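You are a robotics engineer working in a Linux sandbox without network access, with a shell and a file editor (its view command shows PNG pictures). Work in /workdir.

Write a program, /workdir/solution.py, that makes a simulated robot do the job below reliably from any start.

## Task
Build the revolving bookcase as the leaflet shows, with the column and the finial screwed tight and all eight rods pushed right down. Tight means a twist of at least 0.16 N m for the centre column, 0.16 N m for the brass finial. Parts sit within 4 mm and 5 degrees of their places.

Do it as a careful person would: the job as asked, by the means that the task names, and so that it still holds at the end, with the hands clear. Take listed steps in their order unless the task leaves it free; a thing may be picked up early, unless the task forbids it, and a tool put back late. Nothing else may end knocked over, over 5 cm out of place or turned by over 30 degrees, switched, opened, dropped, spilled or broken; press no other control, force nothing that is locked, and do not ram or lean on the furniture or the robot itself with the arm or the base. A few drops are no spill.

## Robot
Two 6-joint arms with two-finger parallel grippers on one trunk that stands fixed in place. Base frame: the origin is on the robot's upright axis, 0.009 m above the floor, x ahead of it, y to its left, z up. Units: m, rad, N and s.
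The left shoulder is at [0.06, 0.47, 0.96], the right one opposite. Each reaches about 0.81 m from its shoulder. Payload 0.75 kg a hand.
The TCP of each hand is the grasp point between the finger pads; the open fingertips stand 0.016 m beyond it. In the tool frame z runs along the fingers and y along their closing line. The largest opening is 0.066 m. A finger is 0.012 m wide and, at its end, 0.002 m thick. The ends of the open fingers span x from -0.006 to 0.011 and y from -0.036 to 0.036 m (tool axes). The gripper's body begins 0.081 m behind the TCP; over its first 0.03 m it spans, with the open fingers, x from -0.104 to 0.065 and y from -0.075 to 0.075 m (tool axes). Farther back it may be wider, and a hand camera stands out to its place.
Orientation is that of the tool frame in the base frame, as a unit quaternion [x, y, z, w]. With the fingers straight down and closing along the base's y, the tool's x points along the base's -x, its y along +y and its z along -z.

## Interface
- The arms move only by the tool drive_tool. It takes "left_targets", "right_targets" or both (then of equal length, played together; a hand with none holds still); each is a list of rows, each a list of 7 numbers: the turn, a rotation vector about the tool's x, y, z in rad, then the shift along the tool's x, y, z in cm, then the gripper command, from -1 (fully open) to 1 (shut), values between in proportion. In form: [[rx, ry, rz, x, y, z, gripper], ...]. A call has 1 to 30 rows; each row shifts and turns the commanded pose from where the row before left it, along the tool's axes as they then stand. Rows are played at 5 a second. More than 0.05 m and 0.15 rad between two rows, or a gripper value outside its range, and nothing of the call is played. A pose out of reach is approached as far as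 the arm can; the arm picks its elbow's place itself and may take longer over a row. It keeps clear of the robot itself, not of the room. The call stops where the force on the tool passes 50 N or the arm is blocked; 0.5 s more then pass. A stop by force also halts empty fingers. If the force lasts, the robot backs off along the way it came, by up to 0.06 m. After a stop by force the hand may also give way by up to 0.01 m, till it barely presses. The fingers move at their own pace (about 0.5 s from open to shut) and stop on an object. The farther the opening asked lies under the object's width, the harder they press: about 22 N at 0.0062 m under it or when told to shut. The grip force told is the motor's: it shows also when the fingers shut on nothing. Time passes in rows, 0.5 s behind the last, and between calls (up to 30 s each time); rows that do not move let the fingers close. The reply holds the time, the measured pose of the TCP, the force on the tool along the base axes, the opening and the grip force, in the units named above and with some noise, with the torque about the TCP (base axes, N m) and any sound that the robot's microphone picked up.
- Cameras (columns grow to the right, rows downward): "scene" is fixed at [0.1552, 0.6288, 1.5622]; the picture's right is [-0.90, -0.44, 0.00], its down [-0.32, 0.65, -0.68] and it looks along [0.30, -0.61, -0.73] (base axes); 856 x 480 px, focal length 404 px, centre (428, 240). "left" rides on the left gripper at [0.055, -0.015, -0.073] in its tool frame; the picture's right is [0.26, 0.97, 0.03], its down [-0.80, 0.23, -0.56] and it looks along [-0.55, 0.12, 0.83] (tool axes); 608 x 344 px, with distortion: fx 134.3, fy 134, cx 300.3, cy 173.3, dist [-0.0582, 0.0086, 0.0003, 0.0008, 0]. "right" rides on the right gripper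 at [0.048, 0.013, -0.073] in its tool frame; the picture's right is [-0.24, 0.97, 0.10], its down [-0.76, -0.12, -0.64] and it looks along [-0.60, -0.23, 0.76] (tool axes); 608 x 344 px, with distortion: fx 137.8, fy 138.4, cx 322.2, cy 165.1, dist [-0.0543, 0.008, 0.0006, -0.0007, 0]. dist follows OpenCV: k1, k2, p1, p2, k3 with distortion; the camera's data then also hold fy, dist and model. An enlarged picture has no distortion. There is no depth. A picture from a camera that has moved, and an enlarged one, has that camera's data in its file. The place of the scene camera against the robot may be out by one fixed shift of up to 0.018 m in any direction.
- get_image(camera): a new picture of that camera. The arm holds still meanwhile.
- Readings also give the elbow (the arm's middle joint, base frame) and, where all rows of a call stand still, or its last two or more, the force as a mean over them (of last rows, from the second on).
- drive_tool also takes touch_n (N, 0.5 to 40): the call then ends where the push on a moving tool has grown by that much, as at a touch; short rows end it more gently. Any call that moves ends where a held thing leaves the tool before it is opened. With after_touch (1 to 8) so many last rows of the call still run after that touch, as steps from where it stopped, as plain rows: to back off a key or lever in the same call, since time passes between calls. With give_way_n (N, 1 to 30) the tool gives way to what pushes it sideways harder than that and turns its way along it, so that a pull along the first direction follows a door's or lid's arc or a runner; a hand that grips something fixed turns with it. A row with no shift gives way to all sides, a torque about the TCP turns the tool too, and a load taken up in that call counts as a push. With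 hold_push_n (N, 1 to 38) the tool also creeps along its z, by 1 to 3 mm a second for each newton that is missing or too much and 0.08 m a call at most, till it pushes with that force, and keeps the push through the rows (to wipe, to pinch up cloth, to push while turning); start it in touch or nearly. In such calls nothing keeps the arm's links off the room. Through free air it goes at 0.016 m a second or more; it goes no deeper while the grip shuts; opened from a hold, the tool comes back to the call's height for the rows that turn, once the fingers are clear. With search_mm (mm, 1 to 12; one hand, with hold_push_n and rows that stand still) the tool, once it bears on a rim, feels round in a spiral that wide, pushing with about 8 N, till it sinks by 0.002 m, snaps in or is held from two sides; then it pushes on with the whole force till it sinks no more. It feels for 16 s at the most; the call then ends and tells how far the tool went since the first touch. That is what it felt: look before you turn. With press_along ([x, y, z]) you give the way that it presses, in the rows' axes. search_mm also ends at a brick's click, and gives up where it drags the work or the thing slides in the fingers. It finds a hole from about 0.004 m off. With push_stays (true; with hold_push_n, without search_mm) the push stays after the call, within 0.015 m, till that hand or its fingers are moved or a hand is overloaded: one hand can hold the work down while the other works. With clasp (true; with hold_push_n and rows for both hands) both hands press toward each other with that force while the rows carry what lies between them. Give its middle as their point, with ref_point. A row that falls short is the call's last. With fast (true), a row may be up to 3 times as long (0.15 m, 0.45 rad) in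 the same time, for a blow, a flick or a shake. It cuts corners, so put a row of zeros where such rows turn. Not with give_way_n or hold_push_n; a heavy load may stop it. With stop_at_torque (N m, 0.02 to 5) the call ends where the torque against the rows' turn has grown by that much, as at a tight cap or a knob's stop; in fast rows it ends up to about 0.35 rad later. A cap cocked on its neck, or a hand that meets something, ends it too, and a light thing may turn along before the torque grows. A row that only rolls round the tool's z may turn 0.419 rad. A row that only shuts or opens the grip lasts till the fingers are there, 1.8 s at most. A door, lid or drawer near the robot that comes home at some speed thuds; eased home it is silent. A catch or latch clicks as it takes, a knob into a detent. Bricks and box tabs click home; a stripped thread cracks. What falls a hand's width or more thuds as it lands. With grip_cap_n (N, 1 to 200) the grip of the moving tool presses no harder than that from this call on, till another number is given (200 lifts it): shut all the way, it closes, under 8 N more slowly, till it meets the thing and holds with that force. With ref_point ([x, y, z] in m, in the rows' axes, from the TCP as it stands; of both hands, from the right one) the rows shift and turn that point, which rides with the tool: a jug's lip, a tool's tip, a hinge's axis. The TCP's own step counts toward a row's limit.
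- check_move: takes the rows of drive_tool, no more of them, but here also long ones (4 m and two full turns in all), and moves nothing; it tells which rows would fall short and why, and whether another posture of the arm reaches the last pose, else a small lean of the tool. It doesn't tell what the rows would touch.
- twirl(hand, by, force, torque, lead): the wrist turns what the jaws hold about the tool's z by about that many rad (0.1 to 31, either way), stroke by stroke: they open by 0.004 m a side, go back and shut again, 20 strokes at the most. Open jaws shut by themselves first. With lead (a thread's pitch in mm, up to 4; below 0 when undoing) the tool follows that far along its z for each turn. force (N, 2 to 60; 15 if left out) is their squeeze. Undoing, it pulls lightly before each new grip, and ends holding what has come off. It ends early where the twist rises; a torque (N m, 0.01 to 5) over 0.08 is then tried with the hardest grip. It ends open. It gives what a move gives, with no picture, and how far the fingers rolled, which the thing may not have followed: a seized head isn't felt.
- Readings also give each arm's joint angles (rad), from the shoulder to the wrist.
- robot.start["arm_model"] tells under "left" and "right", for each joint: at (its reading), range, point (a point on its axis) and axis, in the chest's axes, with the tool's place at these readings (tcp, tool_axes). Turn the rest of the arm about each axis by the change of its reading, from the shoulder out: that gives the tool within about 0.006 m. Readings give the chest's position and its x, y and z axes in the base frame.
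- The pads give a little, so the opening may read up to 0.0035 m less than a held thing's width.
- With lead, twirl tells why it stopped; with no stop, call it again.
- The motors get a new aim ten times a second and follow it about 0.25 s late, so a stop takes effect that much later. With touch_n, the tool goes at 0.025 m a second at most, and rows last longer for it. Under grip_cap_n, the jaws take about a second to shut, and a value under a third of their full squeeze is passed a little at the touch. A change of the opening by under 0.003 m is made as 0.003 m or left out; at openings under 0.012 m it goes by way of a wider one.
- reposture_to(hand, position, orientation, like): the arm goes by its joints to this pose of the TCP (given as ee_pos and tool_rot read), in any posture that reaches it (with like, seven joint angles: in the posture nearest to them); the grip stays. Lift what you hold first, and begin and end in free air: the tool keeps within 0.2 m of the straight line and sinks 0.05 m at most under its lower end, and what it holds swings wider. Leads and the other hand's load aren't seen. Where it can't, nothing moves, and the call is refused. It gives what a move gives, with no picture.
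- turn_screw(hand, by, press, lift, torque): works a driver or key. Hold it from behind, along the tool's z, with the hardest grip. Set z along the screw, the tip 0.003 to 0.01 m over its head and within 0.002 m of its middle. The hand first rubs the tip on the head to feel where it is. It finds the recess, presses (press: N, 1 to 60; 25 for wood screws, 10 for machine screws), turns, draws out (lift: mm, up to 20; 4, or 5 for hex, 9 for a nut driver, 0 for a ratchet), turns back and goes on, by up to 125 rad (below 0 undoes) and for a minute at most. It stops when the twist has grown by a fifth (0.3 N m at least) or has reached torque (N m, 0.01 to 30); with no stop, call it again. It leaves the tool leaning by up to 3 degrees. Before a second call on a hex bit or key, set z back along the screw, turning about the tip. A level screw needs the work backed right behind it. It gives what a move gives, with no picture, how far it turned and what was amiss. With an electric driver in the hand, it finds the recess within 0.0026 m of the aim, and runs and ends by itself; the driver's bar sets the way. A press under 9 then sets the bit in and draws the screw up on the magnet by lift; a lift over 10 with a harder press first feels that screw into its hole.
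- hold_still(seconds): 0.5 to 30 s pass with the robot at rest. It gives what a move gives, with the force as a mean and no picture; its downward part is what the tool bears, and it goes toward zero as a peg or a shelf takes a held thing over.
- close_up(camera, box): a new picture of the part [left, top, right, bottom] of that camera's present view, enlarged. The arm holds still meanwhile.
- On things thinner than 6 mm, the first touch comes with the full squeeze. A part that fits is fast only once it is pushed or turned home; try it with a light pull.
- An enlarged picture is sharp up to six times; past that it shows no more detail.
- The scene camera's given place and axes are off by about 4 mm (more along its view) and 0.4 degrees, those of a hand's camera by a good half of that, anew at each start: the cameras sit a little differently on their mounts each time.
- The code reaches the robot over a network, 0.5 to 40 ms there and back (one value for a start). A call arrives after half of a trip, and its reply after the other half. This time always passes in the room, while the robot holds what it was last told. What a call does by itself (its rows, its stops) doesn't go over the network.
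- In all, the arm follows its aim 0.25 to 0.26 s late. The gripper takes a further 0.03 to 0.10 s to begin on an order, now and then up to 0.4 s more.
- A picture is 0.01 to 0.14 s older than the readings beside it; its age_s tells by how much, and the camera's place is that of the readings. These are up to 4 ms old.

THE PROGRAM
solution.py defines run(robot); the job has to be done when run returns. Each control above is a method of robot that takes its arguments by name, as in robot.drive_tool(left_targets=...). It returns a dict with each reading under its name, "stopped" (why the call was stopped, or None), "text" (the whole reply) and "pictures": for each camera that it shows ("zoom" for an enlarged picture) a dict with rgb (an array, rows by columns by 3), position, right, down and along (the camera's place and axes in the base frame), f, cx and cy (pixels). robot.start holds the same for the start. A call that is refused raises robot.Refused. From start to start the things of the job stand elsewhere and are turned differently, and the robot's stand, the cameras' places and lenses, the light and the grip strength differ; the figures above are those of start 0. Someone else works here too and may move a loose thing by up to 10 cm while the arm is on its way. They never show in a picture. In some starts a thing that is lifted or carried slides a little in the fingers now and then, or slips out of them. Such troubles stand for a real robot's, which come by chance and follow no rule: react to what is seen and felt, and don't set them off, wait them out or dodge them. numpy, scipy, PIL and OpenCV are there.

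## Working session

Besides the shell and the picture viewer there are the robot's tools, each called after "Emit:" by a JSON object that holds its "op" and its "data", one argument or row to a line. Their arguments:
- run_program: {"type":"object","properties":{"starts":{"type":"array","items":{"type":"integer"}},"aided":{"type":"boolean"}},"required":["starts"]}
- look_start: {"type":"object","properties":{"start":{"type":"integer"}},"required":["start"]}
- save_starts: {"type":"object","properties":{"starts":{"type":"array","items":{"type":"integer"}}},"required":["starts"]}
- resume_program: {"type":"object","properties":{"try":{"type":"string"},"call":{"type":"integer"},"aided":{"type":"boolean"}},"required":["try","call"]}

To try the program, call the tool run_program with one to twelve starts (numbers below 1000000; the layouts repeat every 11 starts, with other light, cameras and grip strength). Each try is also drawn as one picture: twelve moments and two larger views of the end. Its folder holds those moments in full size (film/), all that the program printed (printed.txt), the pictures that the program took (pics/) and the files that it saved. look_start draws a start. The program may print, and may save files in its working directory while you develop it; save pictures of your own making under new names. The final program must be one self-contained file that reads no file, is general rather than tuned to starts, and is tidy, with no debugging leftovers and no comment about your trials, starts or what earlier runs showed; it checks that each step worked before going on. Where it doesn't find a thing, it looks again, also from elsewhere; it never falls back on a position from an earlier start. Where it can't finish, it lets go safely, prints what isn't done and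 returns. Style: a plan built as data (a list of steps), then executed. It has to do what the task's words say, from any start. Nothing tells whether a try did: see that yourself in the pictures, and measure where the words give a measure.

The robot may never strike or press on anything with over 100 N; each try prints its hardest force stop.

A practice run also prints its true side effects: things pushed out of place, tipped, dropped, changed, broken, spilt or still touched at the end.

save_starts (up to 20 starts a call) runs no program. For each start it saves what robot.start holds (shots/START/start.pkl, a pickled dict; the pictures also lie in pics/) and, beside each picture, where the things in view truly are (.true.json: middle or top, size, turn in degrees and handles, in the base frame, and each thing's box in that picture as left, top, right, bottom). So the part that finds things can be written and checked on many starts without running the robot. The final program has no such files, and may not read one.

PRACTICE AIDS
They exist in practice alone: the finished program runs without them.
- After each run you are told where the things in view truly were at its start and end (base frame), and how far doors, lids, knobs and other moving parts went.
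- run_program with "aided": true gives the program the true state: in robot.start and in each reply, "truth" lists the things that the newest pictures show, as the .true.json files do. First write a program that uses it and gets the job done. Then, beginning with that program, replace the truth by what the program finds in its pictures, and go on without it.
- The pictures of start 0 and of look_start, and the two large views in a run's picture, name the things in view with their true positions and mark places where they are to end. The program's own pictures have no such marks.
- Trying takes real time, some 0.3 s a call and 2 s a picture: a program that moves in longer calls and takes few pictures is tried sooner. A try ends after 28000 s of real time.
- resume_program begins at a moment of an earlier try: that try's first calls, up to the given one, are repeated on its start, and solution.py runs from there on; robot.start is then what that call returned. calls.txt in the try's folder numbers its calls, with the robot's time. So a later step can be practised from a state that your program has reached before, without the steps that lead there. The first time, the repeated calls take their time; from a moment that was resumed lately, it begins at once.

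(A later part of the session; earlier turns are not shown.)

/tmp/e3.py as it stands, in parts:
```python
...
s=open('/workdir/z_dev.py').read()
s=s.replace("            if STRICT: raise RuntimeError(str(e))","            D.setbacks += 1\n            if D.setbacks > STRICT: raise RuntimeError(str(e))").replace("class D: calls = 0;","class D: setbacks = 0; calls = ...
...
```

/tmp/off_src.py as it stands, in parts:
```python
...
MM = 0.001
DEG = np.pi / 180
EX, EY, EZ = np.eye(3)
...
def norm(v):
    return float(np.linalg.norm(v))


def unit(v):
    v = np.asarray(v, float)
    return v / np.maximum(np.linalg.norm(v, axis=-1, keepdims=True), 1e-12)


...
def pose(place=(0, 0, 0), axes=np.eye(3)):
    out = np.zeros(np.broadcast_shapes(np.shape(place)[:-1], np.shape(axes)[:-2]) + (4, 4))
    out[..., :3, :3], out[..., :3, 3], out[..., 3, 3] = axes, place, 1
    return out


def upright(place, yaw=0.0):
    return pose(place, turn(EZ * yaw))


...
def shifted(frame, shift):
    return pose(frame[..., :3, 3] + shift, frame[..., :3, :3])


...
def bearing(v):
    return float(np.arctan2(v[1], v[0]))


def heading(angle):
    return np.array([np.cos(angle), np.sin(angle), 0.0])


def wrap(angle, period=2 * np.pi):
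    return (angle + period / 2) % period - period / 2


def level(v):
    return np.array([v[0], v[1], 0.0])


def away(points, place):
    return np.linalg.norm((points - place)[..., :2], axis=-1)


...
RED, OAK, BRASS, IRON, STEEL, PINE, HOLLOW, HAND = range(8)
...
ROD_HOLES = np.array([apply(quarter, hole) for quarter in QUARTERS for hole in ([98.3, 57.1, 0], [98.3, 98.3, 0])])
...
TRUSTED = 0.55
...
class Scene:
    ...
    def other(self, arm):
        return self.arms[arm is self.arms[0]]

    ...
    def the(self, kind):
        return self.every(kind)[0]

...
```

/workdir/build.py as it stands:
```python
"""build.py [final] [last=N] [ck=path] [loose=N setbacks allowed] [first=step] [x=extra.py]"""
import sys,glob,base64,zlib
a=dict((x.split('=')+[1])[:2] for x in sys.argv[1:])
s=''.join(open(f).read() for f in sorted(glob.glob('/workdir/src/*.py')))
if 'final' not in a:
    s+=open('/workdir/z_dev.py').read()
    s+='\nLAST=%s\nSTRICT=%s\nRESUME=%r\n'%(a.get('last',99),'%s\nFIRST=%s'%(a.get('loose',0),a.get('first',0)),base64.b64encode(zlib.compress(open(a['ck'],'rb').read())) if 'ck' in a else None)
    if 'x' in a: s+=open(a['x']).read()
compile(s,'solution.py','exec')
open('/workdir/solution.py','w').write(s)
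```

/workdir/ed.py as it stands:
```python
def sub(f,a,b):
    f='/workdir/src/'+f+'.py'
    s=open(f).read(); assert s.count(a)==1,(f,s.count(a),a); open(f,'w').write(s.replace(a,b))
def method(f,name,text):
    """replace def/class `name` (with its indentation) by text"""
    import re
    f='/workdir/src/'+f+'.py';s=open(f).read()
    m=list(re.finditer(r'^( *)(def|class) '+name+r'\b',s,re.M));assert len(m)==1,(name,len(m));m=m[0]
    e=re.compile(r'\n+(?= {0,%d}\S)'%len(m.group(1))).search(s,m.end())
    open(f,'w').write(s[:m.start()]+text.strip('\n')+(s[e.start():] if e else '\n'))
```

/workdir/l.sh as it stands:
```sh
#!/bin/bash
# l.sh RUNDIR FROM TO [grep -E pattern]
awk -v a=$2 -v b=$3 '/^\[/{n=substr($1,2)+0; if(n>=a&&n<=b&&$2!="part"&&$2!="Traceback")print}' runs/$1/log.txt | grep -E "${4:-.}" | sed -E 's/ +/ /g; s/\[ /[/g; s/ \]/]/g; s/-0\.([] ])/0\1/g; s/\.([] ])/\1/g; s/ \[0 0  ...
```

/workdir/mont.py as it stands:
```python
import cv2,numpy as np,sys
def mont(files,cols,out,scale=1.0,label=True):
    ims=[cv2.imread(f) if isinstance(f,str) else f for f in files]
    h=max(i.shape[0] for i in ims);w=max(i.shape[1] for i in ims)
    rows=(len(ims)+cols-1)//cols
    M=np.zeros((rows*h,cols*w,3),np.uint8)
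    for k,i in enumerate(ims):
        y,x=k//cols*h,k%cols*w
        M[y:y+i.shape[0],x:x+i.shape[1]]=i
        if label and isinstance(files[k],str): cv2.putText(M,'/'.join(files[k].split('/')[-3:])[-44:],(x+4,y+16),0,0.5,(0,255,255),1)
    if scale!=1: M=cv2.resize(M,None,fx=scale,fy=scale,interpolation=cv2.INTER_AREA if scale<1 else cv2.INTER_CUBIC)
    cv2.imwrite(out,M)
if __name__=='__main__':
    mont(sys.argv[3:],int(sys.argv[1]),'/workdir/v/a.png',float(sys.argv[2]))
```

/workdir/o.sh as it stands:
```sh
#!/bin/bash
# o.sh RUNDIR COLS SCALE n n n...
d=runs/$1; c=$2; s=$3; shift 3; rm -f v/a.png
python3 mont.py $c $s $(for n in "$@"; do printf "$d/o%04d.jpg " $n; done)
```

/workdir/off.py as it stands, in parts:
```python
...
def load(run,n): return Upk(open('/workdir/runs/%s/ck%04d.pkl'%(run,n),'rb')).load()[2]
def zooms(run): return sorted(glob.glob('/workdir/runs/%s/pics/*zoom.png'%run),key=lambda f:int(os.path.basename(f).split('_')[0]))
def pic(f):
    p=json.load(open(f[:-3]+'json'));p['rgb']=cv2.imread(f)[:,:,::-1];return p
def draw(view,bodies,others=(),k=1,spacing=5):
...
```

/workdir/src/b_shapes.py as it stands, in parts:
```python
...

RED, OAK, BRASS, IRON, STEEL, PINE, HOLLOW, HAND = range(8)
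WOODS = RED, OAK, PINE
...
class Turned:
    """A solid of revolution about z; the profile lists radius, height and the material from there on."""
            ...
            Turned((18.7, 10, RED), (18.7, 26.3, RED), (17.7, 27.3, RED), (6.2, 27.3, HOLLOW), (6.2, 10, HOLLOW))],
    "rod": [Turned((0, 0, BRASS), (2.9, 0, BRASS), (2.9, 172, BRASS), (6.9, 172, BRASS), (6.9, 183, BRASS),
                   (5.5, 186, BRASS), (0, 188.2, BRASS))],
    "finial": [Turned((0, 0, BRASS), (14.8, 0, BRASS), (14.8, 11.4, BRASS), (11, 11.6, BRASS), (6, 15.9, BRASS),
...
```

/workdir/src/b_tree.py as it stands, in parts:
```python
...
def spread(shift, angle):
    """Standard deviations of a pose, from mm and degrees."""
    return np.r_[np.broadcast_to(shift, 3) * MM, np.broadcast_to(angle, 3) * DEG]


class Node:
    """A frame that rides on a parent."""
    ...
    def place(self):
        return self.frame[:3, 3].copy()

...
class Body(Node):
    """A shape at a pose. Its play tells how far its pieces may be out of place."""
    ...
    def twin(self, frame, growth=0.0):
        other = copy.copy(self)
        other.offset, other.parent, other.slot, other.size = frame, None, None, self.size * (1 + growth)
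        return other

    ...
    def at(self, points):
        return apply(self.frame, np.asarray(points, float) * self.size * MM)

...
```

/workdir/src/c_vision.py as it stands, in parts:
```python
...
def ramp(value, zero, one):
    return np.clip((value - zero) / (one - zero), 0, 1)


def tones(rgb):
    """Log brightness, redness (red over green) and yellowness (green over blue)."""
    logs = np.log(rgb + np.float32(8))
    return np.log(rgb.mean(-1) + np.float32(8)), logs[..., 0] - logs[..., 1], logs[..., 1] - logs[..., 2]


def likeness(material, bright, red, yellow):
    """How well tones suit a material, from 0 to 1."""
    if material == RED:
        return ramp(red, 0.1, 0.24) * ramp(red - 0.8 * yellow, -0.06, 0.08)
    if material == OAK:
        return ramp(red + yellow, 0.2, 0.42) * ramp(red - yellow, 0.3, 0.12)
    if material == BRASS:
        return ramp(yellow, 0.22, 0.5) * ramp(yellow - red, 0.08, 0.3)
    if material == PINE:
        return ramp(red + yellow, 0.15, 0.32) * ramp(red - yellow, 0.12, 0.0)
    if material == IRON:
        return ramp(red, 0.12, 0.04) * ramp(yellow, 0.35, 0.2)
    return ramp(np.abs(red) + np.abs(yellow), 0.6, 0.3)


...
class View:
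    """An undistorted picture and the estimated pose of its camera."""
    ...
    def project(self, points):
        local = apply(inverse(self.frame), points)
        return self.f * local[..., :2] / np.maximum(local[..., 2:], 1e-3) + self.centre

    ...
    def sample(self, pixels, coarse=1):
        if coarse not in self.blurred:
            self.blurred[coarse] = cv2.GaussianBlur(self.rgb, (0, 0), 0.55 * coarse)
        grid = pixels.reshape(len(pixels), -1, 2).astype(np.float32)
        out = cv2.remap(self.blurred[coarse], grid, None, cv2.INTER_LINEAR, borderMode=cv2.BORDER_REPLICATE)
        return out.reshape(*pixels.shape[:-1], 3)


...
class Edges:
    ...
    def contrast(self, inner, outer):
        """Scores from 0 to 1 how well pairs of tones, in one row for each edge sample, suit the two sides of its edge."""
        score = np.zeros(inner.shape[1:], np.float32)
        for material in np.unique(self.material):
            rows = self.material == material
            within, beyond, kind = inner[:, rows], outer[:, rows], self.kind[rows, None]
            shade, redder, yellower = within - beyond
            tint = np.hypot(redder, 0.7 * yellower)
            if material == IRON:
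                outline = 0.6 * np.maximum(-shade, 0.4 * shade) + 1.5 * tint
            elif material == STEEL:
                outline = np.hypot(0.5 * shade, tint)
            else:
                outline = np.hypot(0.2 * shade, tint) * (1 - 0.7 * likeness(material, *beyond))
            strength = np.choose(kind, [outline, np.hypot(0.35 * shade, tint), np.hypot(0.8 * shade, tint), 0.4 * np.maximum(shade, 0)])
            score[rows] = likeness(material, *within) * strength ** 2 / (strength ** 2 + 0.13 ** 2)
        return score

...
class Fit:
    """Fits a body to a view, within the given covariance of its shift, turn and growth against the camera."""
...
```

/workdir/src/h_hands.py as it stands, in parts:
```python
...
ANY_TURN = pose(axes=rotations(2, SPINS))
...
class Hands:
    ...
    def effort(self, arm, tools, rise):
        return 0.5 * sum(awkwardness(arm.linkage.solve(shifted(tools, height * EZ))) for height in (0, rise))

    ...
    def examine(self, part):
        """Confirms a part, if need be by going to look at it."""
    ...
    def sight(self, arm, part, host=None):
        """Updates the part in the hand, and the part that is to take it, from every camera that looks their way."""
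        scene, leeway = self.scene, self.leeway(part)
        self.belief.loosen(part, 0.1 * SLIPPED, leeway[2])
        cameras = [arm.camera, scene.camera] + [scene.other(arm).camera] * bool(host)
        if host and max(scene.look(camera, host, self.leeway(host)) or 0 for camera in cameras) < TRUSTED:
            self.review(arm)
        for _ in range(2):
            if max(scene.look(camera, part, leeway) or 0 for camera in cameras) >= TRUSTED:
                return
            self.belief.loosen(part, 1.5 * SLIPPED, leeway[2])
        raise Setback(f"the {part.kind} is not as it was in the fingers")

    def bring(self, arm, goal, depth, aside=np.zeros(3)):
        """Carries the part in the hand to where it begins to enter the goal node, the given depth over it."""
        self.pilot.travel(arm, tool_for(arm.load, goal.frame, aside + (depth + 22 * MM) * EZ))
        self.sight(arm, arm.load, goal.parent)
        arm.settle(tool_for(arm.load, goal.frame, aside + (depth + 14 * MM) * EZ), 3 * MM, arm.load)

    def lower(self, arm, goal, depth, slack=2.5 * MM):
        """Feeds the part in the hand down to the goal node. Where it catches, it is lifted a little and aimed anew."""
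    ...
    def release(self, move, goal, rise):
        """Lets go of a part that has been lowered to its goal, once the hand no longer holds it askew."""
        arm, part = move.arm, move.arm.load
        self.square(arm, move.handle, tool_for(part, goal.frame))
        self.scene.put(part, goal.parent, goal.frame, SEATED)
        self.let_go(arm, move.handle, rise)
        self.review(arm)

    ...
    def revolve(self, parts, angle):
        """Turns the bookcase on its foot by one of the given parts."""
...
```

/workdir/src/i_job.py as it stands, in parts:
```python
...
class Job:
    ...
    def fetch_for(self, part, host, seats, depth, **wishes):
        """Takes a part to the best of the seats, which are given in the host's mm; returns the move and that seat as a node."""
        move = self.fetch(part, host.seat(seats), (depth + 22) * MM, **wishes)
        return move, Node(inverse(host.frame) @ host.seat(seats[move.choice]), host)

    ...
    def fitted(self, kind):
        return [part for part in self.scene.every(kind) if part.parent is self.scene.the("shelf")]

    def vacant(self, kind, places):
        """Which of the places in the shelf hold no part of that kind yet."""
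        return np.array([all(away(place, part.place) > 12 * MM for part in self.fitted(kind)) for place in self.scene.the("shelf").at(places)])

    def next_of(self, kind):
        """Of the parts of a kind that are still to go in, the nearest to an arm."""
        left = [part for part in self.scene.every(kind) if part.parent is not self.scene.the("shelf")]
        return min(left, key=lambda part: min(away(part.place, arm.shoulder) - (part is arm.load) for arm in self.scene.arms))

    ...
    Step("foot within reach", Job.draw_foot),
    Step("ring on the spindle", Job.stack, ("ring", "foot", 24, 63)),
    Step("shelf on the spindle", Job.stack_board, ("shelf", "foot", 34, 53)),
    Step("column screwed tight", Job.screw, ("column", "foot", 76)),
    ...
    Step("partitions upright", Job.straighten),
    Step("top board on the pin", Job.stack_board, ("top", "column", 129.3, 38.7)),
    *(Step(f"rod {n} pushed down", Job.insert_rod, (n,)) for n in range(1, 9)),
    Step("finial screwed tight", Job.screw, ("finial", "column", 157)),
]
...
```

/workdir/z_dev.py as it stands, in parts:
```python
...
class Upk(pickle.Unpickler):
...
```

View /workdir/runs/026_start11/film.png

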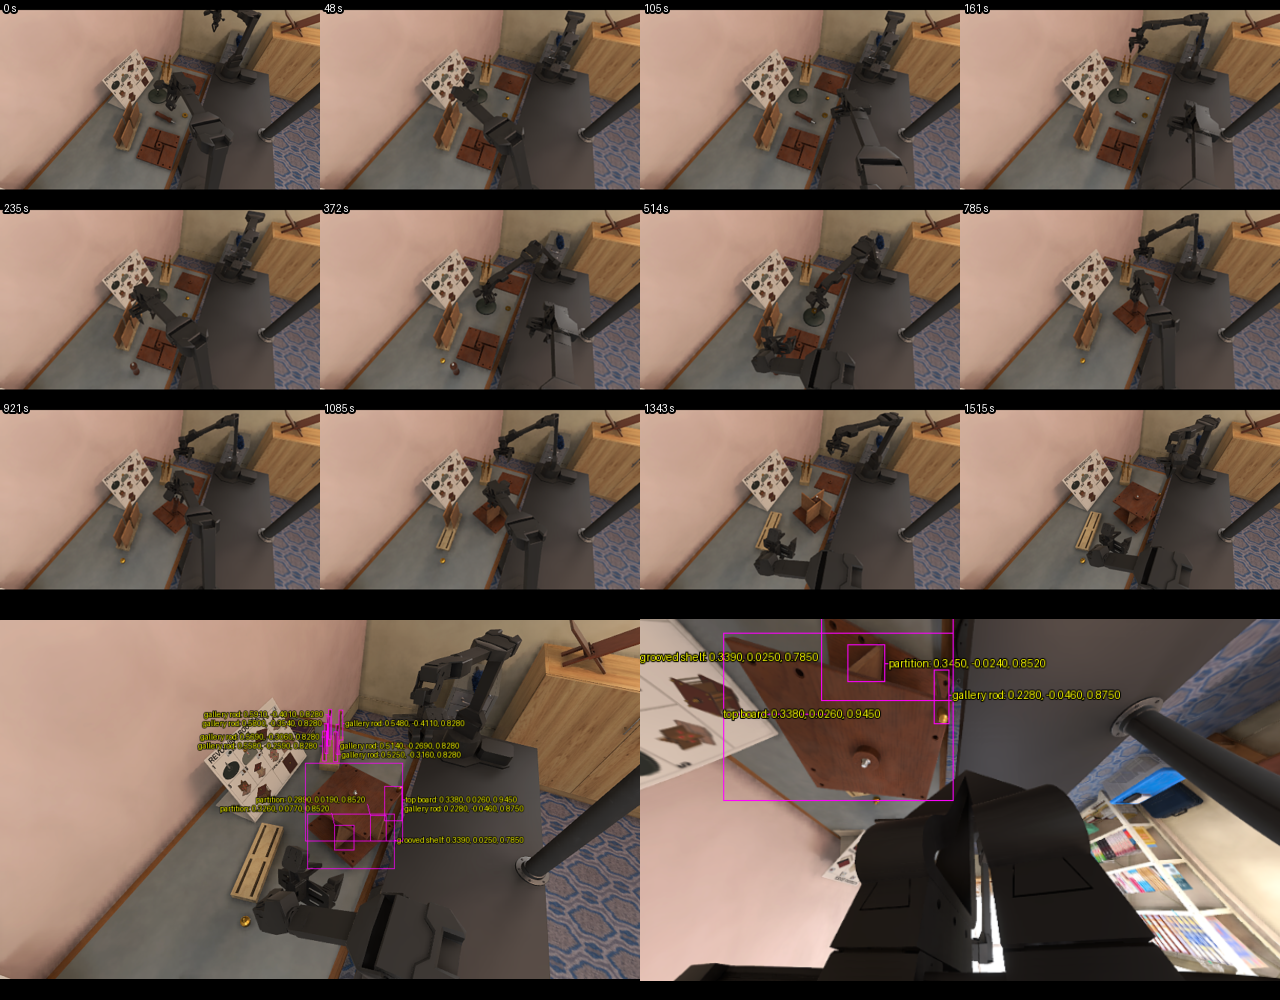

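```bash
cd /workdir && ./l.sh 026_start11 856 960 | cut -c1-125
```

```text
[857] obs right top .73 (.73 n113 s1.2) (.72 n113 s.2) [-.1 -.2 .1] [-.6 .3 .1]
[858] obs scene top .94 (.94 n430 s.8) [0 0 .1] [0 0 -.1]
[861] trim 3 off [-.1 .8 .2]
[863] jaws right 63.7 moved [-.1 .1 0] F [.8 1.4 -.7]
[864] glide right [342.8 32.4 1016.9] miss [-.3 2.3 -6.3] [-.5 .3 .1] F [-.1 -.3 -2] w 63.7 
[866] obs scene shelf .83 (.83 n371 s.9) [.1 0 0]
[866] obs left shelf .51 (.51 n194 s.9) (.56 n194 s1.1)
[868] obs scene top .94 (.94 n442 s.8) [-.1 -.4 .3] [0 0 -.4]
[868] obs left top .69 (.69 n368 s2.7) (.74 n368 s1.4) [-.1 .8 1.1] [-.2 -.1 0]
[869] obs left top .71 (.71 n440 s1.6) (.72 n440 s1.0) [0 .3 .1]
[869] STEP 14 rod 1 pushed down t 1413 cpu 18
[869] take rod [535.4 -359.5 737.3] right 1.16 dir [-24 -24 -94] [.9 .9 185.1]
[870] travel left [315.5 297.3 958.9] miss [.3 .3 -.9] q [0 8 126 -62 86 119] cpu .0
[872] travel right [537.2 -358.4 972.4] miss [2.4 -2.6 1.7] q [17 18 84 -12 66 55] cpu .0
[873] obs right rod .31 (.31 n159 s.5) (.29 n159 s.4)
[874] obs scene rod .91 (.91 n68 s.2)
[875] glide right [537.2 -358.5 957.4] miss [-1.7 .8 -1.6] [-.3 .1 -.1] F [.8 .1 1.7] w 33.6 
[876] obs right rod .31 (.31 n154 s.5) (.31 n154 s.4)
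[877] obs scene rod .91 (.91 n68 s.1)
[878] glide right [537.2 -358.5 926.4] miss [-1.2 .1 -1.3] [0 -.1 .3] F [1 .3 1.7] w 33.6 
[879] obs right rod .45 (.45 n145 s.5) (.46 n145 s.4)
[880] obs scene rod .89 (.89 n60 s.3)
[881] trim 1 off [.9 -.1 1.2]
[882] jaws right 12.3 moved [-.2 .1 -.6] F [-.5 -.1 1.8]
[883] glide right [538.1 -358.5 973] miss [1.5 2.3 2.7] [.4 -.4 .1] F [-.2 .1 -2.5] w 12.3 
[884] obs right rod .27 (.27 n136 s.8) (.35 n131 s1.1)
[885] obs scene rod .98 (.98 n109 s.5) [2.6 -1.3 -.1] [-.4 -.9 0]
[888] travel right [217 -16.3 1151.1] miss [1.6 .8 6.4] q [65 16 53 15 97 -43] cpu .1
[889] obs right top .86 (.86 n201 s1.4) [-.1 .1 -.1]
[890] obs scene top .94 (.94 n529 s1.1)
[891] obs left top .72 (.72 n296 s1.7) (.78 n296 s.8) [0 0 -.1]
[892] obs right rod .17 (.17 n152 s.3) (.16 n153 s.4)
[893] obs scene rod .53 (.53 n180 s.8) (.56 n180 s.5)
[894] obs left rod .80 (.80 n120 s1.3) [.1 -.5 .2] [0 .1 0]
[895] glide right [216.5 -15.9 1142.7] miss [-2.8 -3.5 -.3] [-.4 .6 0] F [2.3 5.5 2.7] w 12.3 
[896] glide right [216.5 -15.9 1142.7] miss [0 0 .2] [.1 .1 -.1] F [.4 1.6 -.8] w 12.3 
[897] glide right [216.5 -15.9 1134.7] miss [-.8 -.8 -.2] [0 0 -.1] F [2.9 5.1 2.9] w 12.3 
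[898] obs right top .87 (.87 n207 s1.2) [0 -.1 -.1]
[899] obs scene top .95 (.95 n524 s1.0)
[900] obs left top .73 (.73 n295 s1.5) (.73 n297 s.8)
[901] obs right rod .21 (.21 n152 s.6) (.19 n153 s.3)
[902] obs scene rod .50 (.50 n177 s1.2) (.50 n179 s.7)
[903] obs left rod .79 (.79 n113 s.3) [-.1 -.3 0] [-.1 0 0]
[906] trim 3 off [-.3 .1 4.1]
[911] sink True {'swinging': True} miss [3.7 -1.2 1.1] push -1 [0, 0, 0, -1, 0] F [-1 -2.1 -.9]
[913] obs right rod .20 (.20 n139 s1.2) (.24 n140 s.6)
[914] obs scene rod .49 (.49 n163 s2.9) (.51 n163 s.6)
[915] obs right rod .17 (.17 n61 s.4) (.16 n60 s.4)
[916] obs scene rod .51 (.51 n108 s.6) (.52 n107 s.5)
[916] SETBACK the rod is not as it was in the fingers sight <- lower <- insert_rod <- act
[918] glide right [217.7 -8.7 1130.4] miss [-.3 .7 -1.3] [.1 0 .1] F [-2.4 -4.8 -3.8] w 12.3 
[918] STEP 14 rod 1 pushed down t 1478 cpu 20
[919] travel right [216.6 -15.9 1150.5] miss [1.6 -.9 .7] q [64 17 51 16 98 -43] cpu .0
[920] obs right top .87 (.87 n204 s2.5)
[921] obs scene top .93 (.93 n529 s2.5)
[922] obs left top .75 (.75 n296 s1.5)
[923] obs right rod .11 (.11 n70 s.3) (.12 n70 s.2)
[924] obs scene rod .30 (.30 n101 s.2) (.25 n101 s.4)
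[925] obs left rod .76 (.76 n69 s.3) [1 -8.8 .7] [-2.9 -.3 -.3]
[926] glide right [216.5 -16.3 1141.9] miss [-1.4 .9 -2] [.2 .2 0] F [2.6 5.2 2.5] w 12.3 
[927] glide right [216.5 -16.3 1133.9] miss [-.2 -1.1 -.7] [-.5 -.1 .1] F [1.9 5.2 2.9] w 12.3 
[928] obs right top .88 (.88 n207 s2.0) [0 0 -.1]
[929] obs scene top .92 (.92 n525 s2.1)
[930] obs left top .74 (.74 n296 s1.2) (.72 n296 s.6)
[931] obs right rod .13 (.13 n82 s.4) (.13 n84 s.3)
[932] obs scene rod .60 (.60 n132 s.8) (.65 n131 s.6) [2.2 7.3 -.3] [2.4 -.8 -.3]
[933] obs left rod .76 (.76 n117 s1.0) [-.1 .7 .1] [.3 .1 .1]
[935] trim 2 off [.5 .3 5.3]
[940] sink True {'swinging': True} miss [-1.3 .1 .9] push 0 [0, 0, -2, 0, -1] F [-1.5 -3.2 -2.2]
[942] obs right rod .22 (.22 n140 s.8) (.23 n139 s.2)
[943] obs scene rod .51 (.51 n161 s1.3) (.51 n163 s.7)
[944] obs right rod .14 (.14 n62 s.3) (.14 n62 s.4)
[945] obs scene rod .56 (.56 n107 s.5) (.57 n105 s.5) [-1.1 -3.4 .5] [-1.3 .2 -.4]
[947] glide right [217.5 -17.6 973.6] miss [-.3 -3.7 -.7] [0 .3 -.3] F [-.5 .1 1.6] w 12.3 
[948] glide right [217.5 -17.6 973.6] miss [-1.5 .7 1] [-.1 0 -.1] F [1.4 4.2 .2] w 12.3 
[949] obs right shelf .64 (.64 n81 s.8) (.70 n81 s.3) [0 .1 0] [0 0 -.1]
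[950] obs scene shelf .80 (.80 n393 s.9)
[951] obs left shelf .67 (.67 n262 s1.8) (.66 n263 s1.6) [-.1 -.1 .1]
[952] obs right rod .07 (.07 n69 s.7) (.07 n69 s.7)
[953] obs scene rod .39 (.39 n99 s.4) (.42 n99 s.2)
[954] obs left rod .47 (.47 n70 s.4) (.50 n69 s.2)
[955] obs right rod .06 (.06 n53 s.5) (.04 n57 s.5)
[956] obs scene rod .49 (.49 n79 s.3) (.46 n77 s.3)
[957] obs left rod .48 (.48 n64 s.2) (.48 n64 s.2)
[957] SETBACK the rod is not as it was in the fingers sight <- lower <- insert_rod <- act
[959] glide right [218.5 -19.9 985.9] miss [-.6 1.3 2] [.3 -.1 .4] F [-.2 -.5 -2.9] w 12.3 
[959] STEP 14 rod 1 pushed down t 1512 cpu 22
[960] ! drive_tool {} ['stopped in row 8 (right hand): the held thing left the tool; the commanded pose is now the measured o
[960] SETBACK stopped in row 8 (right hand): the held thing left the tool; the commanded pose is now the measured one send <-
[960] STATE size .9737 table 731.6 site [342.1 32 729.9]
[960] END t 1514 cpu 22
```

```bash
cd /workdir && ./o.sh 026_start11 3 0.75 873 879 901 902 903 900 953 954 951
```

```text
(no output)
```

View /workdir/v/a.png

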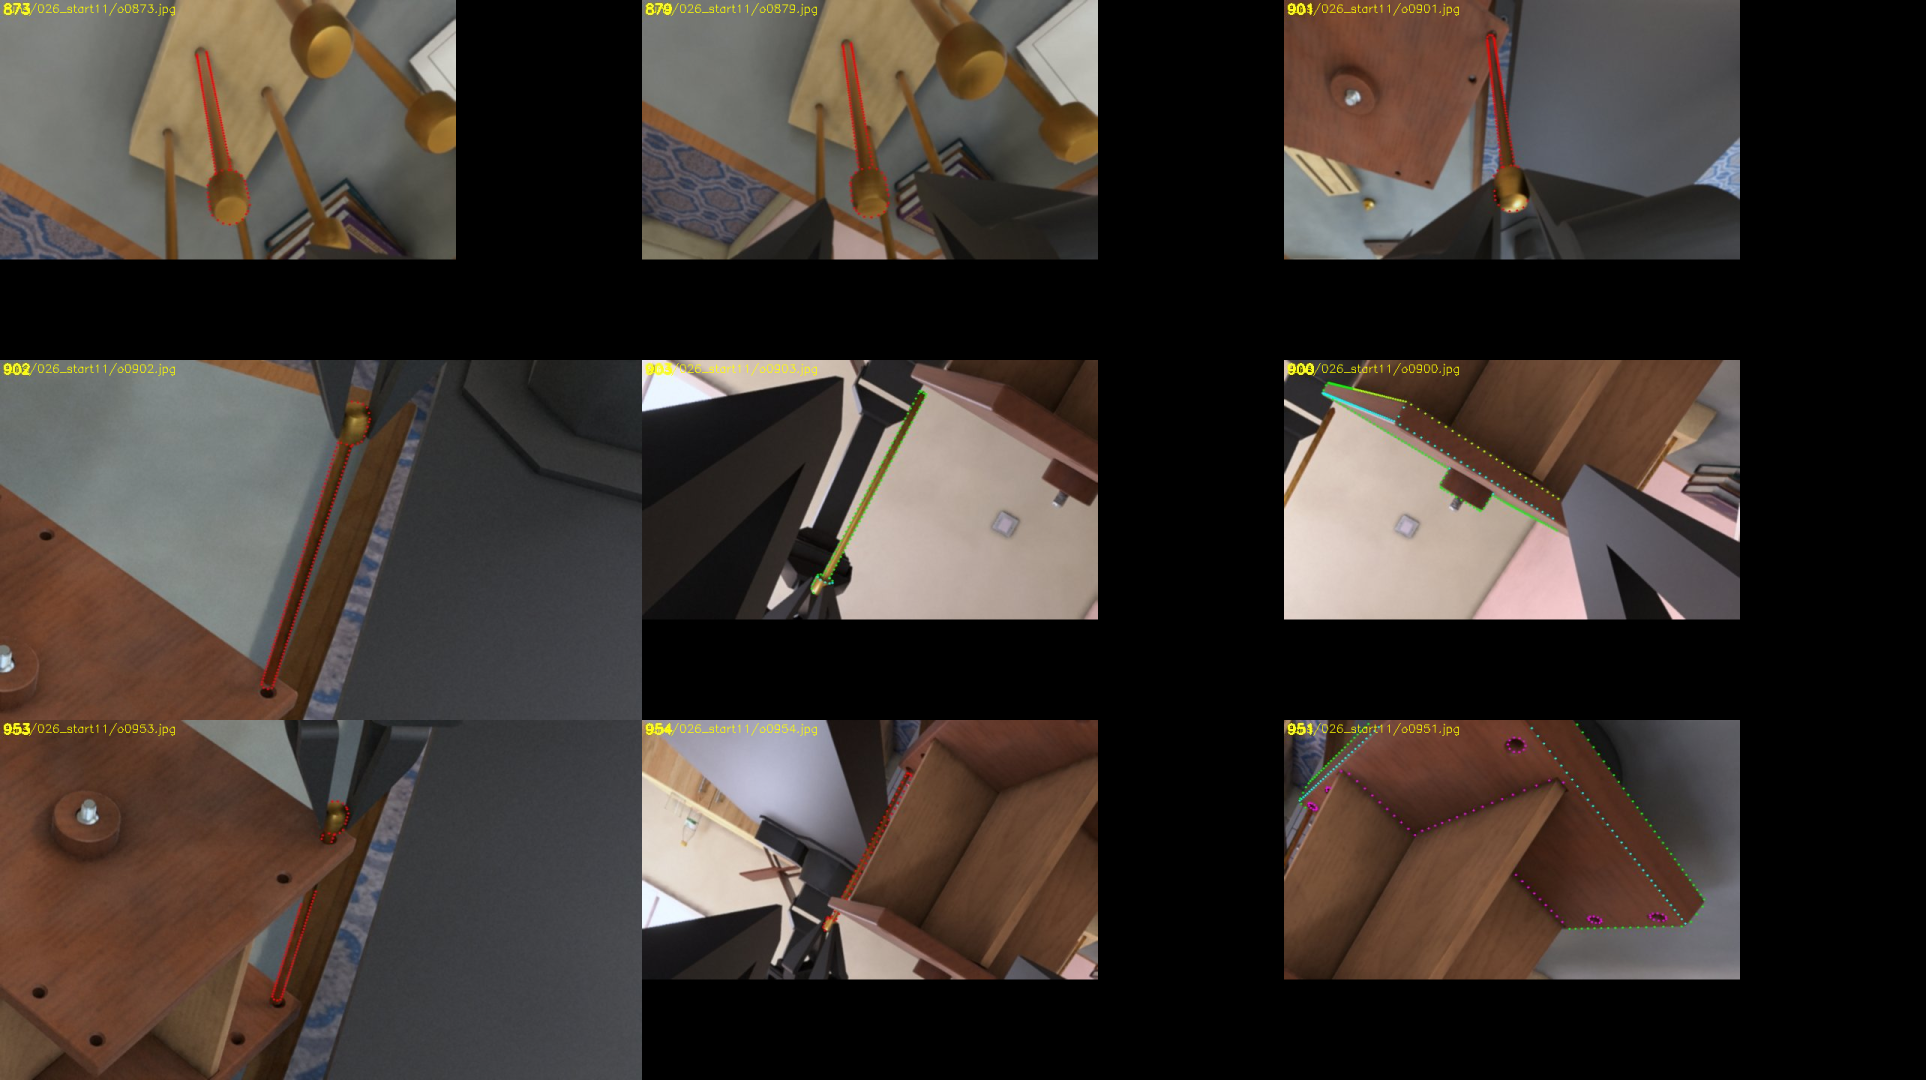

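```bash
cd /workdir && cat >> off.py <<'E'
class Cam:
    def __init__(s,o): s.gains,s.frame,s.name,s.place=o['gains'],o['frame'],o['cam'],o['frame'][:3,3]
def observations(run):
    out=[];f=open('/workdir/runs/%s/obs.pkl'%run,'rb');Z=zooms(run)
    while True:
        try: out.append(Upk(f).load())
        except EOFError: break
    fs=[json.load(open(z[:-3]+'json'))['f'] for z in Z]
    for k0 in range(len(Z)):
        if all(o['k']+k0<len(Z) and abs(fs[o['k']+k0]-o['f'])<.2 for o in out[:20]): break
    else: raise Exception('no match %d %d'%(len(Z),out[-1]['k']))
    out=[o for o in out if o['k']+k0<len(Z)]
    for o in out: o['file']=Z[o['k']+k0];o['run']=run
    return out
def view_of(o): return View(pic(o['file']),Cam(o))
def screens_of(o): return [Body(k,F.astype(float),s) for k,F,s in o['screens']]
E
cat > t8.py <<'E'
from off import *
O={o['n']:o for o in observations('026_start11')}
ims=[]
for n in (873,901,902,953,954,903):
    o=O[n];v=view_of(o);b=o['part']
    a,c=v.project(b.at([[0,0,-8],[0,0,195]]));u=unit(c-a);w=u[::-1]*[1,-1]
    g=a+np.linspace(0,1,900)[None,:,None]*(c-a)+np.linspace(-30,30,150)[:,None,None]*w
    ims.append(np.clip(v.sample(g)*1.3,0,255).astype(np.uint8)[:,:,::-1])
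    p=v.project(b.at([[0,0,z] for z in (10,50,90,130)]));print(n,np.array(tones(v.sample(p[None])))[:,0].T.ravel())
cv2.imwrite('v/a.png',np.vstack(ims))
E
timeout 100 python3 t8.py
```

```text
873 [4.93 0.14 0.31 4.68 0.27 0.41 4.56 0.34 0.52 4.4  0.36 0.63]
901 [4.26 0.32 0.15 4.15 0.38 0.25 4.09 0.39 0.44 4.14 0.36 0.63]
902 [3.84 0.72 0.78 3.88 0.6  0.66 3.84 0.59 0.86 4.04 0.45 0.71]
953 [3.85 0.72 0.64 3.96 0.52 0.7  4.   0.46 0.7  4.49 0.39 0.25]
954 [4.05 0.58 0.38 4.18 0.55 0.74 4.32 0.49 0.76 4.41 0.42 0.73]
903 [4.06 0.48 0.72 4.41 0.38 0.7  4.7  0.31 0.67 4.83 0.28 0.68]
```

View /workdir/v/a.png

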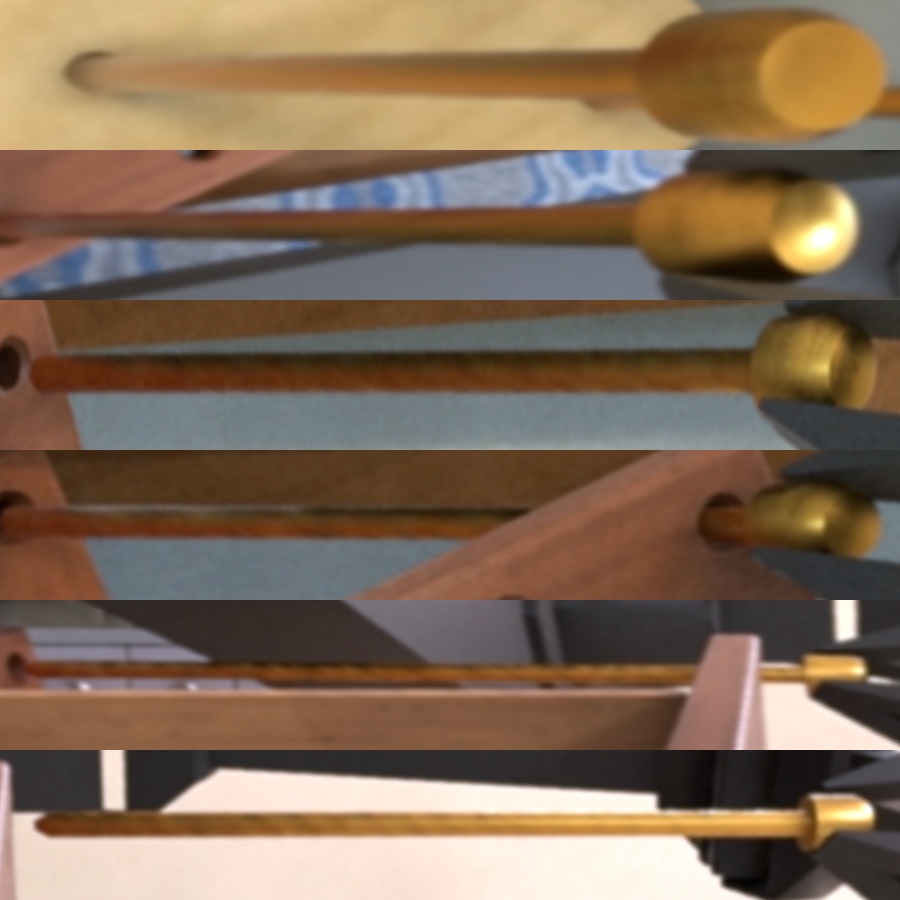

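```bash
cd /workdir && grep -A30 STATE runs/026_start11/log.txt | grep -v "on stand" | cut -c1-130; python3 - <<'E'
import json,glob,numpy as np
np.set_printoptions(precision=1,suppress=True,linewidth=200)
A={}
for s in range(0,20):
    T=json.load(open(glob.glob(f'shots/{s}/pics/*scene.true.json')[0]))['things']
    g=lambda w:[x for x in T if w in x['name']]
    k=(g('shelf') or g('top board'))[0]['size'][0]/.22; t=g('foot')[0]['foot_top_z'][0]
    for x in T:
        if 'foot_top_z' in x: A.setdefault(x['name'],[]).append(np.r_[np.array(x['foot_top_z'])-t,x['size']]/k*1000)
for n,v in A.items(): print(n,np.mean(v,0))
E
```

```text
[960] STATE size 0.9737 table 731.6 site [342.1  32.  729.9]
[960]   part shelf [343.2  32.5 766.4] yaw -113.6 tilt 0.1 on foot [-0.1  0.1 35.6]
[960]   part top [343.2  32.6 932.8] yaw 155.8 tilt 0.1 on column [ -0.1   0.1 130.7]
[960]   part rack [579.1 252.5 731.5] yaw 100.5 tilt 0.0 on - [594.8 259.4  -0.1]
[960]   part partition [293.3  27.  774.2] yaw 156.4 tilt 0.1 on shelf [ 25.7 -44.6   8.1]
[960]   part partition [348.7 -17.4 773.9] yaw -114.0 tilt 0.3 on shelf [44.6 25.7  7.8]
[960]   part partition [392.9  37.9 773.5] yaw -23.9 tilt 0.0 on shelf [-25.6  44.5   7.2]
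[960]   part partition [337.7  82.3 772.5] yaw 66.4 tilt 0.7 on shelf [-44.6 -25.6   6.2]
[960]   part stand [ 551.5 -331.1  731.6] yaw 103.2 tilt 0.0 on - [ 566.4 -340.1   -0. ]
[960]   part rod [205.8 -58.9 906.7] yaw -114.7 tilt 0.1 on - [ 66.1   1.4 178.3]
[960]   part foot [343.2  32.4 731.8] yaw 1.5 tilt 0.0 on - [352.5  33.3   0.2]
[960]   part column [343.3  32.4 805.6] yaw 1.5 tilt 0.0 on foot [ 0.1 -0.  75.9]
[960]   part ring [342.9  32.3 756.1] yaw 1.5 tilt 0.1 on foot [-0.3 -0.1 25.1]
[960]   part finial [513.4 439.1 731.6] yaw -15.0 tilt 0.0 on - [527.3 451.    0. ]
[960] END t 1514 cpu 22
bookcase foot [  0.   88.4 160.  160.   88.7]
bearing ring [ 0.   9.7 42.  42.   9.7]
grooved shelf [  0.   40.  220.  220.   40.1]
partition [  5.8 166.9 120.    8.1 161. ]
top board [  0.   27.9 220.  220.   27.9]
gallery rod [  5.8 194.7  14.2  14.2 188.6]
```

```bash
cd /workdir && cat > e1.py <<'E'
from ed import *
sub('b_shapes','RED, OAK, BRASS, IRON, STEEL, PINE, HOLLOW, HAND = range(8)','RED, OAK, BRASS, POLISHED, IRON, STEEL, PINE, HOLLOW, HAND = range(9)')
sub('b_shapes','''    "rod": [Turned((0, 0, BRASS), (2.9, 0, BRASS), (2.9, 172, BRASS), (6.9, 172, BRASS), (6.9, 183, BRASS),
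                   (5.5, 186, BRASS), (0, 188.2, BRASS))],''','''    "rod": [Turned((0, 0, POLISHED), (1.2, 0, POLISHED), (2.9, 4, POLISHED), (2.9, 174, POLISHED), (7, 174, POLISHED),
                   (7, 186, POLISHED), (0, 189, POLISHED))],''')
sub('c_vision','''    if material == PINE:
''','''    if material == POLISHED:
        return ramp(red + yellow, 0.1, 0.35)
    if material == PINE:
''')
sub('c_vision','''            elif material == STEEL:
                outline = np.hypot(0.5 * shade, tint)''','''            elif material in (STEEL, POLISHED):
                outline = np.hypot(0.6 * shade, tint)''')
sub('h_hands','cameras = [arm.camera, scene.camera] + [scene.other(arm).camera] * bool(host)','cameras = [arm.camera, scene.camera] + [scene.other(arm).camera] * bool(self.focus)')
method('i_job','insert_rod','''
    def thread_rod(self, rod):
        """Turns a vacant hole to the station and feeds a rod's tip through the top board there."""
        hands, shelf, top = self.hands, self.scene.the("shelf"), self.scene.the("top")
        holes = ROD_HOLES[self.vacant("rod", ROD_HOLES)]
        offsets = np.array([wrap(self.station - shelf.yaw - bearing(hole)) for hole in holes])
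        nearest = np.abs(offsets).argmin()
        if len(holes) == len(ROD_HOLES):
            hands.focus = shelf.place + 0.14 * heading(self.station) + np.outer([0.03, 0.1, 0.2], EZ), []
        elif abs(offsets[nearest]) > 30 * DEG and rod.parent in self.scene.parts:
            hands.revolve(self.fitted("rod"), offsets[np.abs(offsets - offsets[nearest]) < 0.4].mean())
        outward = unit(level(shelf.at(holes[nearest]) - shelf.place))
        mouth = ROD_HOLES[away(top.at(ROD_HOLES), shelf.at(holes[nearest])).argmin()]
        move, goal = self.fetch_for(rod, top, pose(mouth) @ ANY_TURN, 10, manner=lambda arm, tools: (
            4 * (1 - (tools[:, :3, 1] @ outward) ** 2) + hands.effort(arm, tools, -0.17)))
        hands.bring(move.arm, goal, 10 * MM)
        hands.lower(move.arm, goal, 10 * MM, 4 * MM)
        hands.origin = Node(shifted(goal.offset, -158 * MM * top.size * EZ), top), move

    def insert_rod(self, number):
        if len(self.fitted("rod")) >= number:
            return
        hands, shelf, top, rod = self.hands, self.scene.the("shelf"), self.scene.the("top"), self.next_of("rod")
        if away(top.at(ROD_HOLES), rod.place).min() > 25 * MM or rod.place[2] > top.place[2] + 5 * MM:
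            self.thread_rod(rod)
        hole = ROD_HOLES[away(shelf.at(ROD_HOLES), rod.place).argmin()]
        move, goal = self.fetch_for(rod, shelf, pose(hole + 6 * EZ) @ ANY_TURN, 10)
        top.offset = top.offset @ upright(np.zeros(3), wrap(shelf.yaw - top.yaw, np.pi / 2))
        hands.lower(move.arm, goal, 10 * MM)
        hands.release(move, goal, 40 * MM)
        hands.examine(rod)
''')
sub('i_job','("ring", "foot", 24, 63)','("ring", "foot", 26, 62.5)')
sub('i_job','("shelf", "foot", 34, 53)','("shelf", "foot", 36, 52.5)')
sub('i_job','("top", "column", 129.3, 38.7)','("top", "column", 130, 40)')
sub('i_job','("finial", "column", 157)','("finial", "column", 158)')
E
python3 e1.py
cat > ev.py <<'E'
"""ev.py kinds runs... : re-fit saved observations, support stats per kind and camera, and for displaced (false) poses"""
from off import *
def evaluate(O,neg=True):
    rng=np.random.default_rng(0);R={}
    for o in O:
        v,S=view_of(o),screens_of(o);b=Body(o['part'].kind,o['part'].frame,o['part'].size)
        f=Fit(v,b,S,o['cov']+np.diag(np.r_[spread(1,.5),0]**2));o['fit']=f;f.view=None
        if f.count<14: continue
        g=0
        if neg:
            g=Fit(v,b.twin(shifted(b.frame,.06*heading(rng.uniform(0,7)))),S,o['cov']+np.diag(np.r_[spread([8,8,2],[2,2,4]),0]**2));g=g.support*(g.count>=14)*(norm(g.found.place-b.place)>.01)
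        o['neg']=g
        R.setdefault((b.kind,o['cam']=='scene'),[]).append((f.support,g))
    for k,v in sorted(R.items()):
        v=np.array(v);print('%-10s %-5s n%-4d'%(k[0],['hand','scene'][k[1]],len(v)),np.percentile(v[:,0],[0,10,50,90]),'ok %.2f'%(v[:,0]>=TRUSTED).mean(),*(('| false',np.percentile(v[:,1],[50,90,100])) if neg else ()))
def pick(kinds,runs,n=40):
    O=[o for r in runs for o in observations(r)];out=[]
    for k in kinds:
        for sc in (0,1):
            L=[o for o in O if o['part'].kind==k and (o['cam']=='scene')==sc and o['n']>60];out+=L[::max(1,len(L)//n)]
    return out
def worst(O,n=6,cols=3,k=.7,skip=0):
    W=sorted([o for o in O if o['fit'].count>=14],key=lambda o:o['fit'].support)[skip:][:n]
    print([(o['run'],o['n'],round(o['fit'].support,2)) for o in W]);mont([draw(view_of(o),[o['fit'].found],screens_of(o)) for o in W],cols,'v/a.png',k)
if __name__=='__main__':
    O=pick(sys.argv[1].split(','),sys.argv[2:]);evaluate(O);worst(O)
E
timeout 300 python3 ev.py rod,partition,top,shelf 026_start11; python3 build.py ck=runs/025_start11/ck0558.pkl first=8 loose=2
```

```text
partition  hand  n47   [0.67 0.76 0.86 0.95] ok 1.00 | false [0.28 0.6  0.99]
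partition  scene n16   [0.31 0.62 0.93 1.  ] ok 0.88 | false [0.06 0.34 0.42]
rod        hand  n20   [0.63 0.73 0.85 0.97] ok 1.00 | false [0.04 0.42 0.8 ]
rod        scene n14   [0.24 0.83 0.94 0.97] ok 0.93 | false [0.42 0.82 0.94]
shelf      hand  n25   [0.55 0.68 0.8  0.9 ] ok 0.96 | false [0.18 0.33 0.44]
shelf      scene n16   [0.77 0.8  0.82 0.92] ok 1.00 | false [0.22 0.28 0.29]
top        hand  n19   [0.69 0.71 0.8  0.9 ] ok 1.00 | false [0.38 0.62 0.84]
top        scene n9    [0.92 0.92 0.93 0.95] ok 1.00 | false [0.33 0.35 0.37]
[('026_start11', 924, 0.24), ('026_start11', 571, 0.31), ('026_start11', 763, 0.53), ('026_start11', 866, 0.55), ('026_start11', 923, 0.63), ('026_start11', 759, 0.66)]
```

Emit:
{"op": "resume_program", "data": {
  "try": "025_start11",
  "call": 558
}}

```text
start 11: the program ran to its end; ended at 1780 s after 640 calls; force stops 0; side effects: rv rod4 is still touched; picture: runs/027_start11/film.png
truly, at the start (base frame, m): bookcase foot middle [0.53, -0.109, 0.774], turned 161.0 degrees; bearing ring middle [0.274, -0.015, 0.735], turned -139.0 degrees; grooved shelf middle [0.351, 0.274, 0.75], turned -85.0 degrees; partition middle [0.539, 0.309, 0.815], turned -80.0 degrees; partition middle [0.585, 0.318, 0.815], turned -80.0 degrees; partition middle [0.563, 0.175, 0.815], turned -80.0 degrees; partition middle [0.609, 0.183, 0.815], turned -80.0 degrees; top board middle [0.333, -0.352, 0.744], turned -92.0 degrees; gallery rod middle [0.514, -0.269, 0.828], turned -77.0 degrees; gallery rod middle [0.558, -0.259, 0.828], turned -77.0 degrees; gallery rod middle [0.525, -0.316, 0.828], turned -77.0 degrees; gallery rod middle [0.569, -0.306, 0.828], turned -77.0 degrees; gallery rod middle [0.537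, -0.364, 0.828], turned -77.0 degrees; gallery rod middle [0.58, -0.354, 0.828], turned -77.0 degrees; gallery rod middle [0.548, -0.412, 0.828], turned -77.0 degrees; gallery rod middle [0.591, -0.401, 0.828], turned -77.0 degrees
truly, at the end (base frame, m): grooved shelf middle [0.325, 0.015, 0.785], turned 140.0 degrees; partition middle [0.334, 0.064, 0.852], turned -130.0 degrees; partition middle [0.374, 0.006, 0.852], turned 140.0 degrees; partition middle [0.319, -0.036, 0.852], turned 50.0 degrees; partition middle [0.276, 0.024, 0.852], turned -40.0 degrees; top board middle [0.18, -0.041, 0.938], turned 48.0 degrees; gallery rod middle [0.514, -0.269, 0.828], turned -77.0 degrees; gallery rod middle [0.558, -0.259, 0.828], turned -77.0 degrees; gallery rod middle [0.525, -0.316, 0.828], turned -77.0 degrees; gallery rod middle [0.569, -0.306, 0.828], turned -77.0 degrees; gallery rod middle [0.14, -0.015, 1.059], turned 132.0 degrees; gallery rod middle [0.58, -0.354, 0.828], turned -77.0 degrees; gallery rod middle [0.548, -0.411, 0.828], turned -77.0 degrees; gallery rod middle [0.591, -0.401, 0.828], turned -77.0 degrees; centre column middle [0.325, 0.015, 0.887], turned -126.0 degrees; brass finial middle [0.513, 0.435, 0.746], turned -133.0 degrees
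rod 1 pushed down: the rod is not as it was in the fingers
rod 1 pushed down: a pose is out of reach
FAILED RuntimeError('the rod is not as it was in the fingers')
```

```bash
cd /workdir; ./l.sh 027_start11 780 4000 'STEP|SETB|revolve|take|sink' | cut -c1-140
```

```text
[780] sink False {'swinging': True} miss [1.8 .3 -1.2] push 1 [0, 1, -1, 3, 4, 6] F [-.9 2.2 6.4]
[790] STEP 12 partitions upright t 1288 cpu 16
[794] STEP 13 top board on the pin t 1288 cpu 16
[794] take top [332.9 -346.9 731.2] right .41 dir [0 -34 -94] [0 1.6 30.8]
[836] sink False {'swinging': True} miss [-4.1 -5.1 -1.8] push -3 [-3, -4, -1, 1, 4] F [-1.9 -3.6 3.3]
[851] sink True {'swinging': True} miss [-.8 1.2 -.1] push -5 [-2, -3] F [-2.2 -3.4 -3.3]
[857] sink False {} miss [-.2 -1.7 -2.5] push -3 [-2, 0, 0, -1, -1, 5] F [-3 -4.3 5.2]
[875] sink False {'swinging': True} miss [.1 -1.1 -2.5] push -4 [-2, -4, -2, 0, 2] F [-3.1 -3.6 2.4]
[887] STEP 14 rod 1 pushed down t 1425 cpu 20
[887] take rod [535.3 -359.7 737.2] right .22 dir [-24 -24 -94] [.9 .9 185.1]
[936] sink True {'swinging': True} miss [-.3 0 -.5] push 1 [0, -2, -1, -2] F [-2.8 -5.4 -3.8]
[956] sink False {'swinging': True} miss [1.9 -2.9 -5.2] push -3 [1, 0, 0, 5] F [-2.9 -3.8 4.8]
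[971] sink False {'swinging': True} miss [.5 -2 -4.9] push -1 [1, 0, 2, 6] F [-1.7 -1.6 6.1]
[995] sink False {'swinging': True} miss [1.4 -.3 -4.7] push -2 [0, 2, 3, 6] F [-2.9 -3.3 6.2]
[1011] sink False {'swinging': True} miss [.9 -5.5 -9.2] push -3 [0, 2] F [-2.8 -.6 2.3]
[1035] sink False {'swinging': True} miss [.9 -.6 -4.6] push -0 [0, 0, 0, 3, 7] F [-1.4 -1.3 6.8]
[1065] sink False {'swinging': True} miss [-9.5 7 -4.4] push 8 [8, 7, 10, 12, 14] F [-21.1 -7.9 14.5]
[1096] sink False {'swinging': True} miss [19.7 -11.7 -3.7] push 6 [6, 5, 8, 10, 12] F [9.4 -2.1 12]
[1103] SETBACK the rod is not as it was in the fingers sight <- lower <- insert_rod <- act
[1105] STEP 14 rod 1 pushed down t 1688 cpu 30
[1140] sink True {'swinging': True} miss [.7 2.3 -1.2] push -2 [-3, -2, -3, -1, -3] F [-1.6 -4.5 -4.4]
[1144] SETBACK a pose is out of reach follow <- glide <- settle <- lower <- thread_rod <- insert_rod <- act
[1146] STEP 14 rod 1 pushed down t 1733 cpu 37
[1178] sink False {'swinging': True} miss [-3.6 -3.3 -11.5] push -1 [0, 0, 2, 4] F [-1.5 -5.3 2.4]
[1198] SETBACK the rod is not as it was in the fingers sight <- lower <- thread_rod <- insert_rod <- act
```

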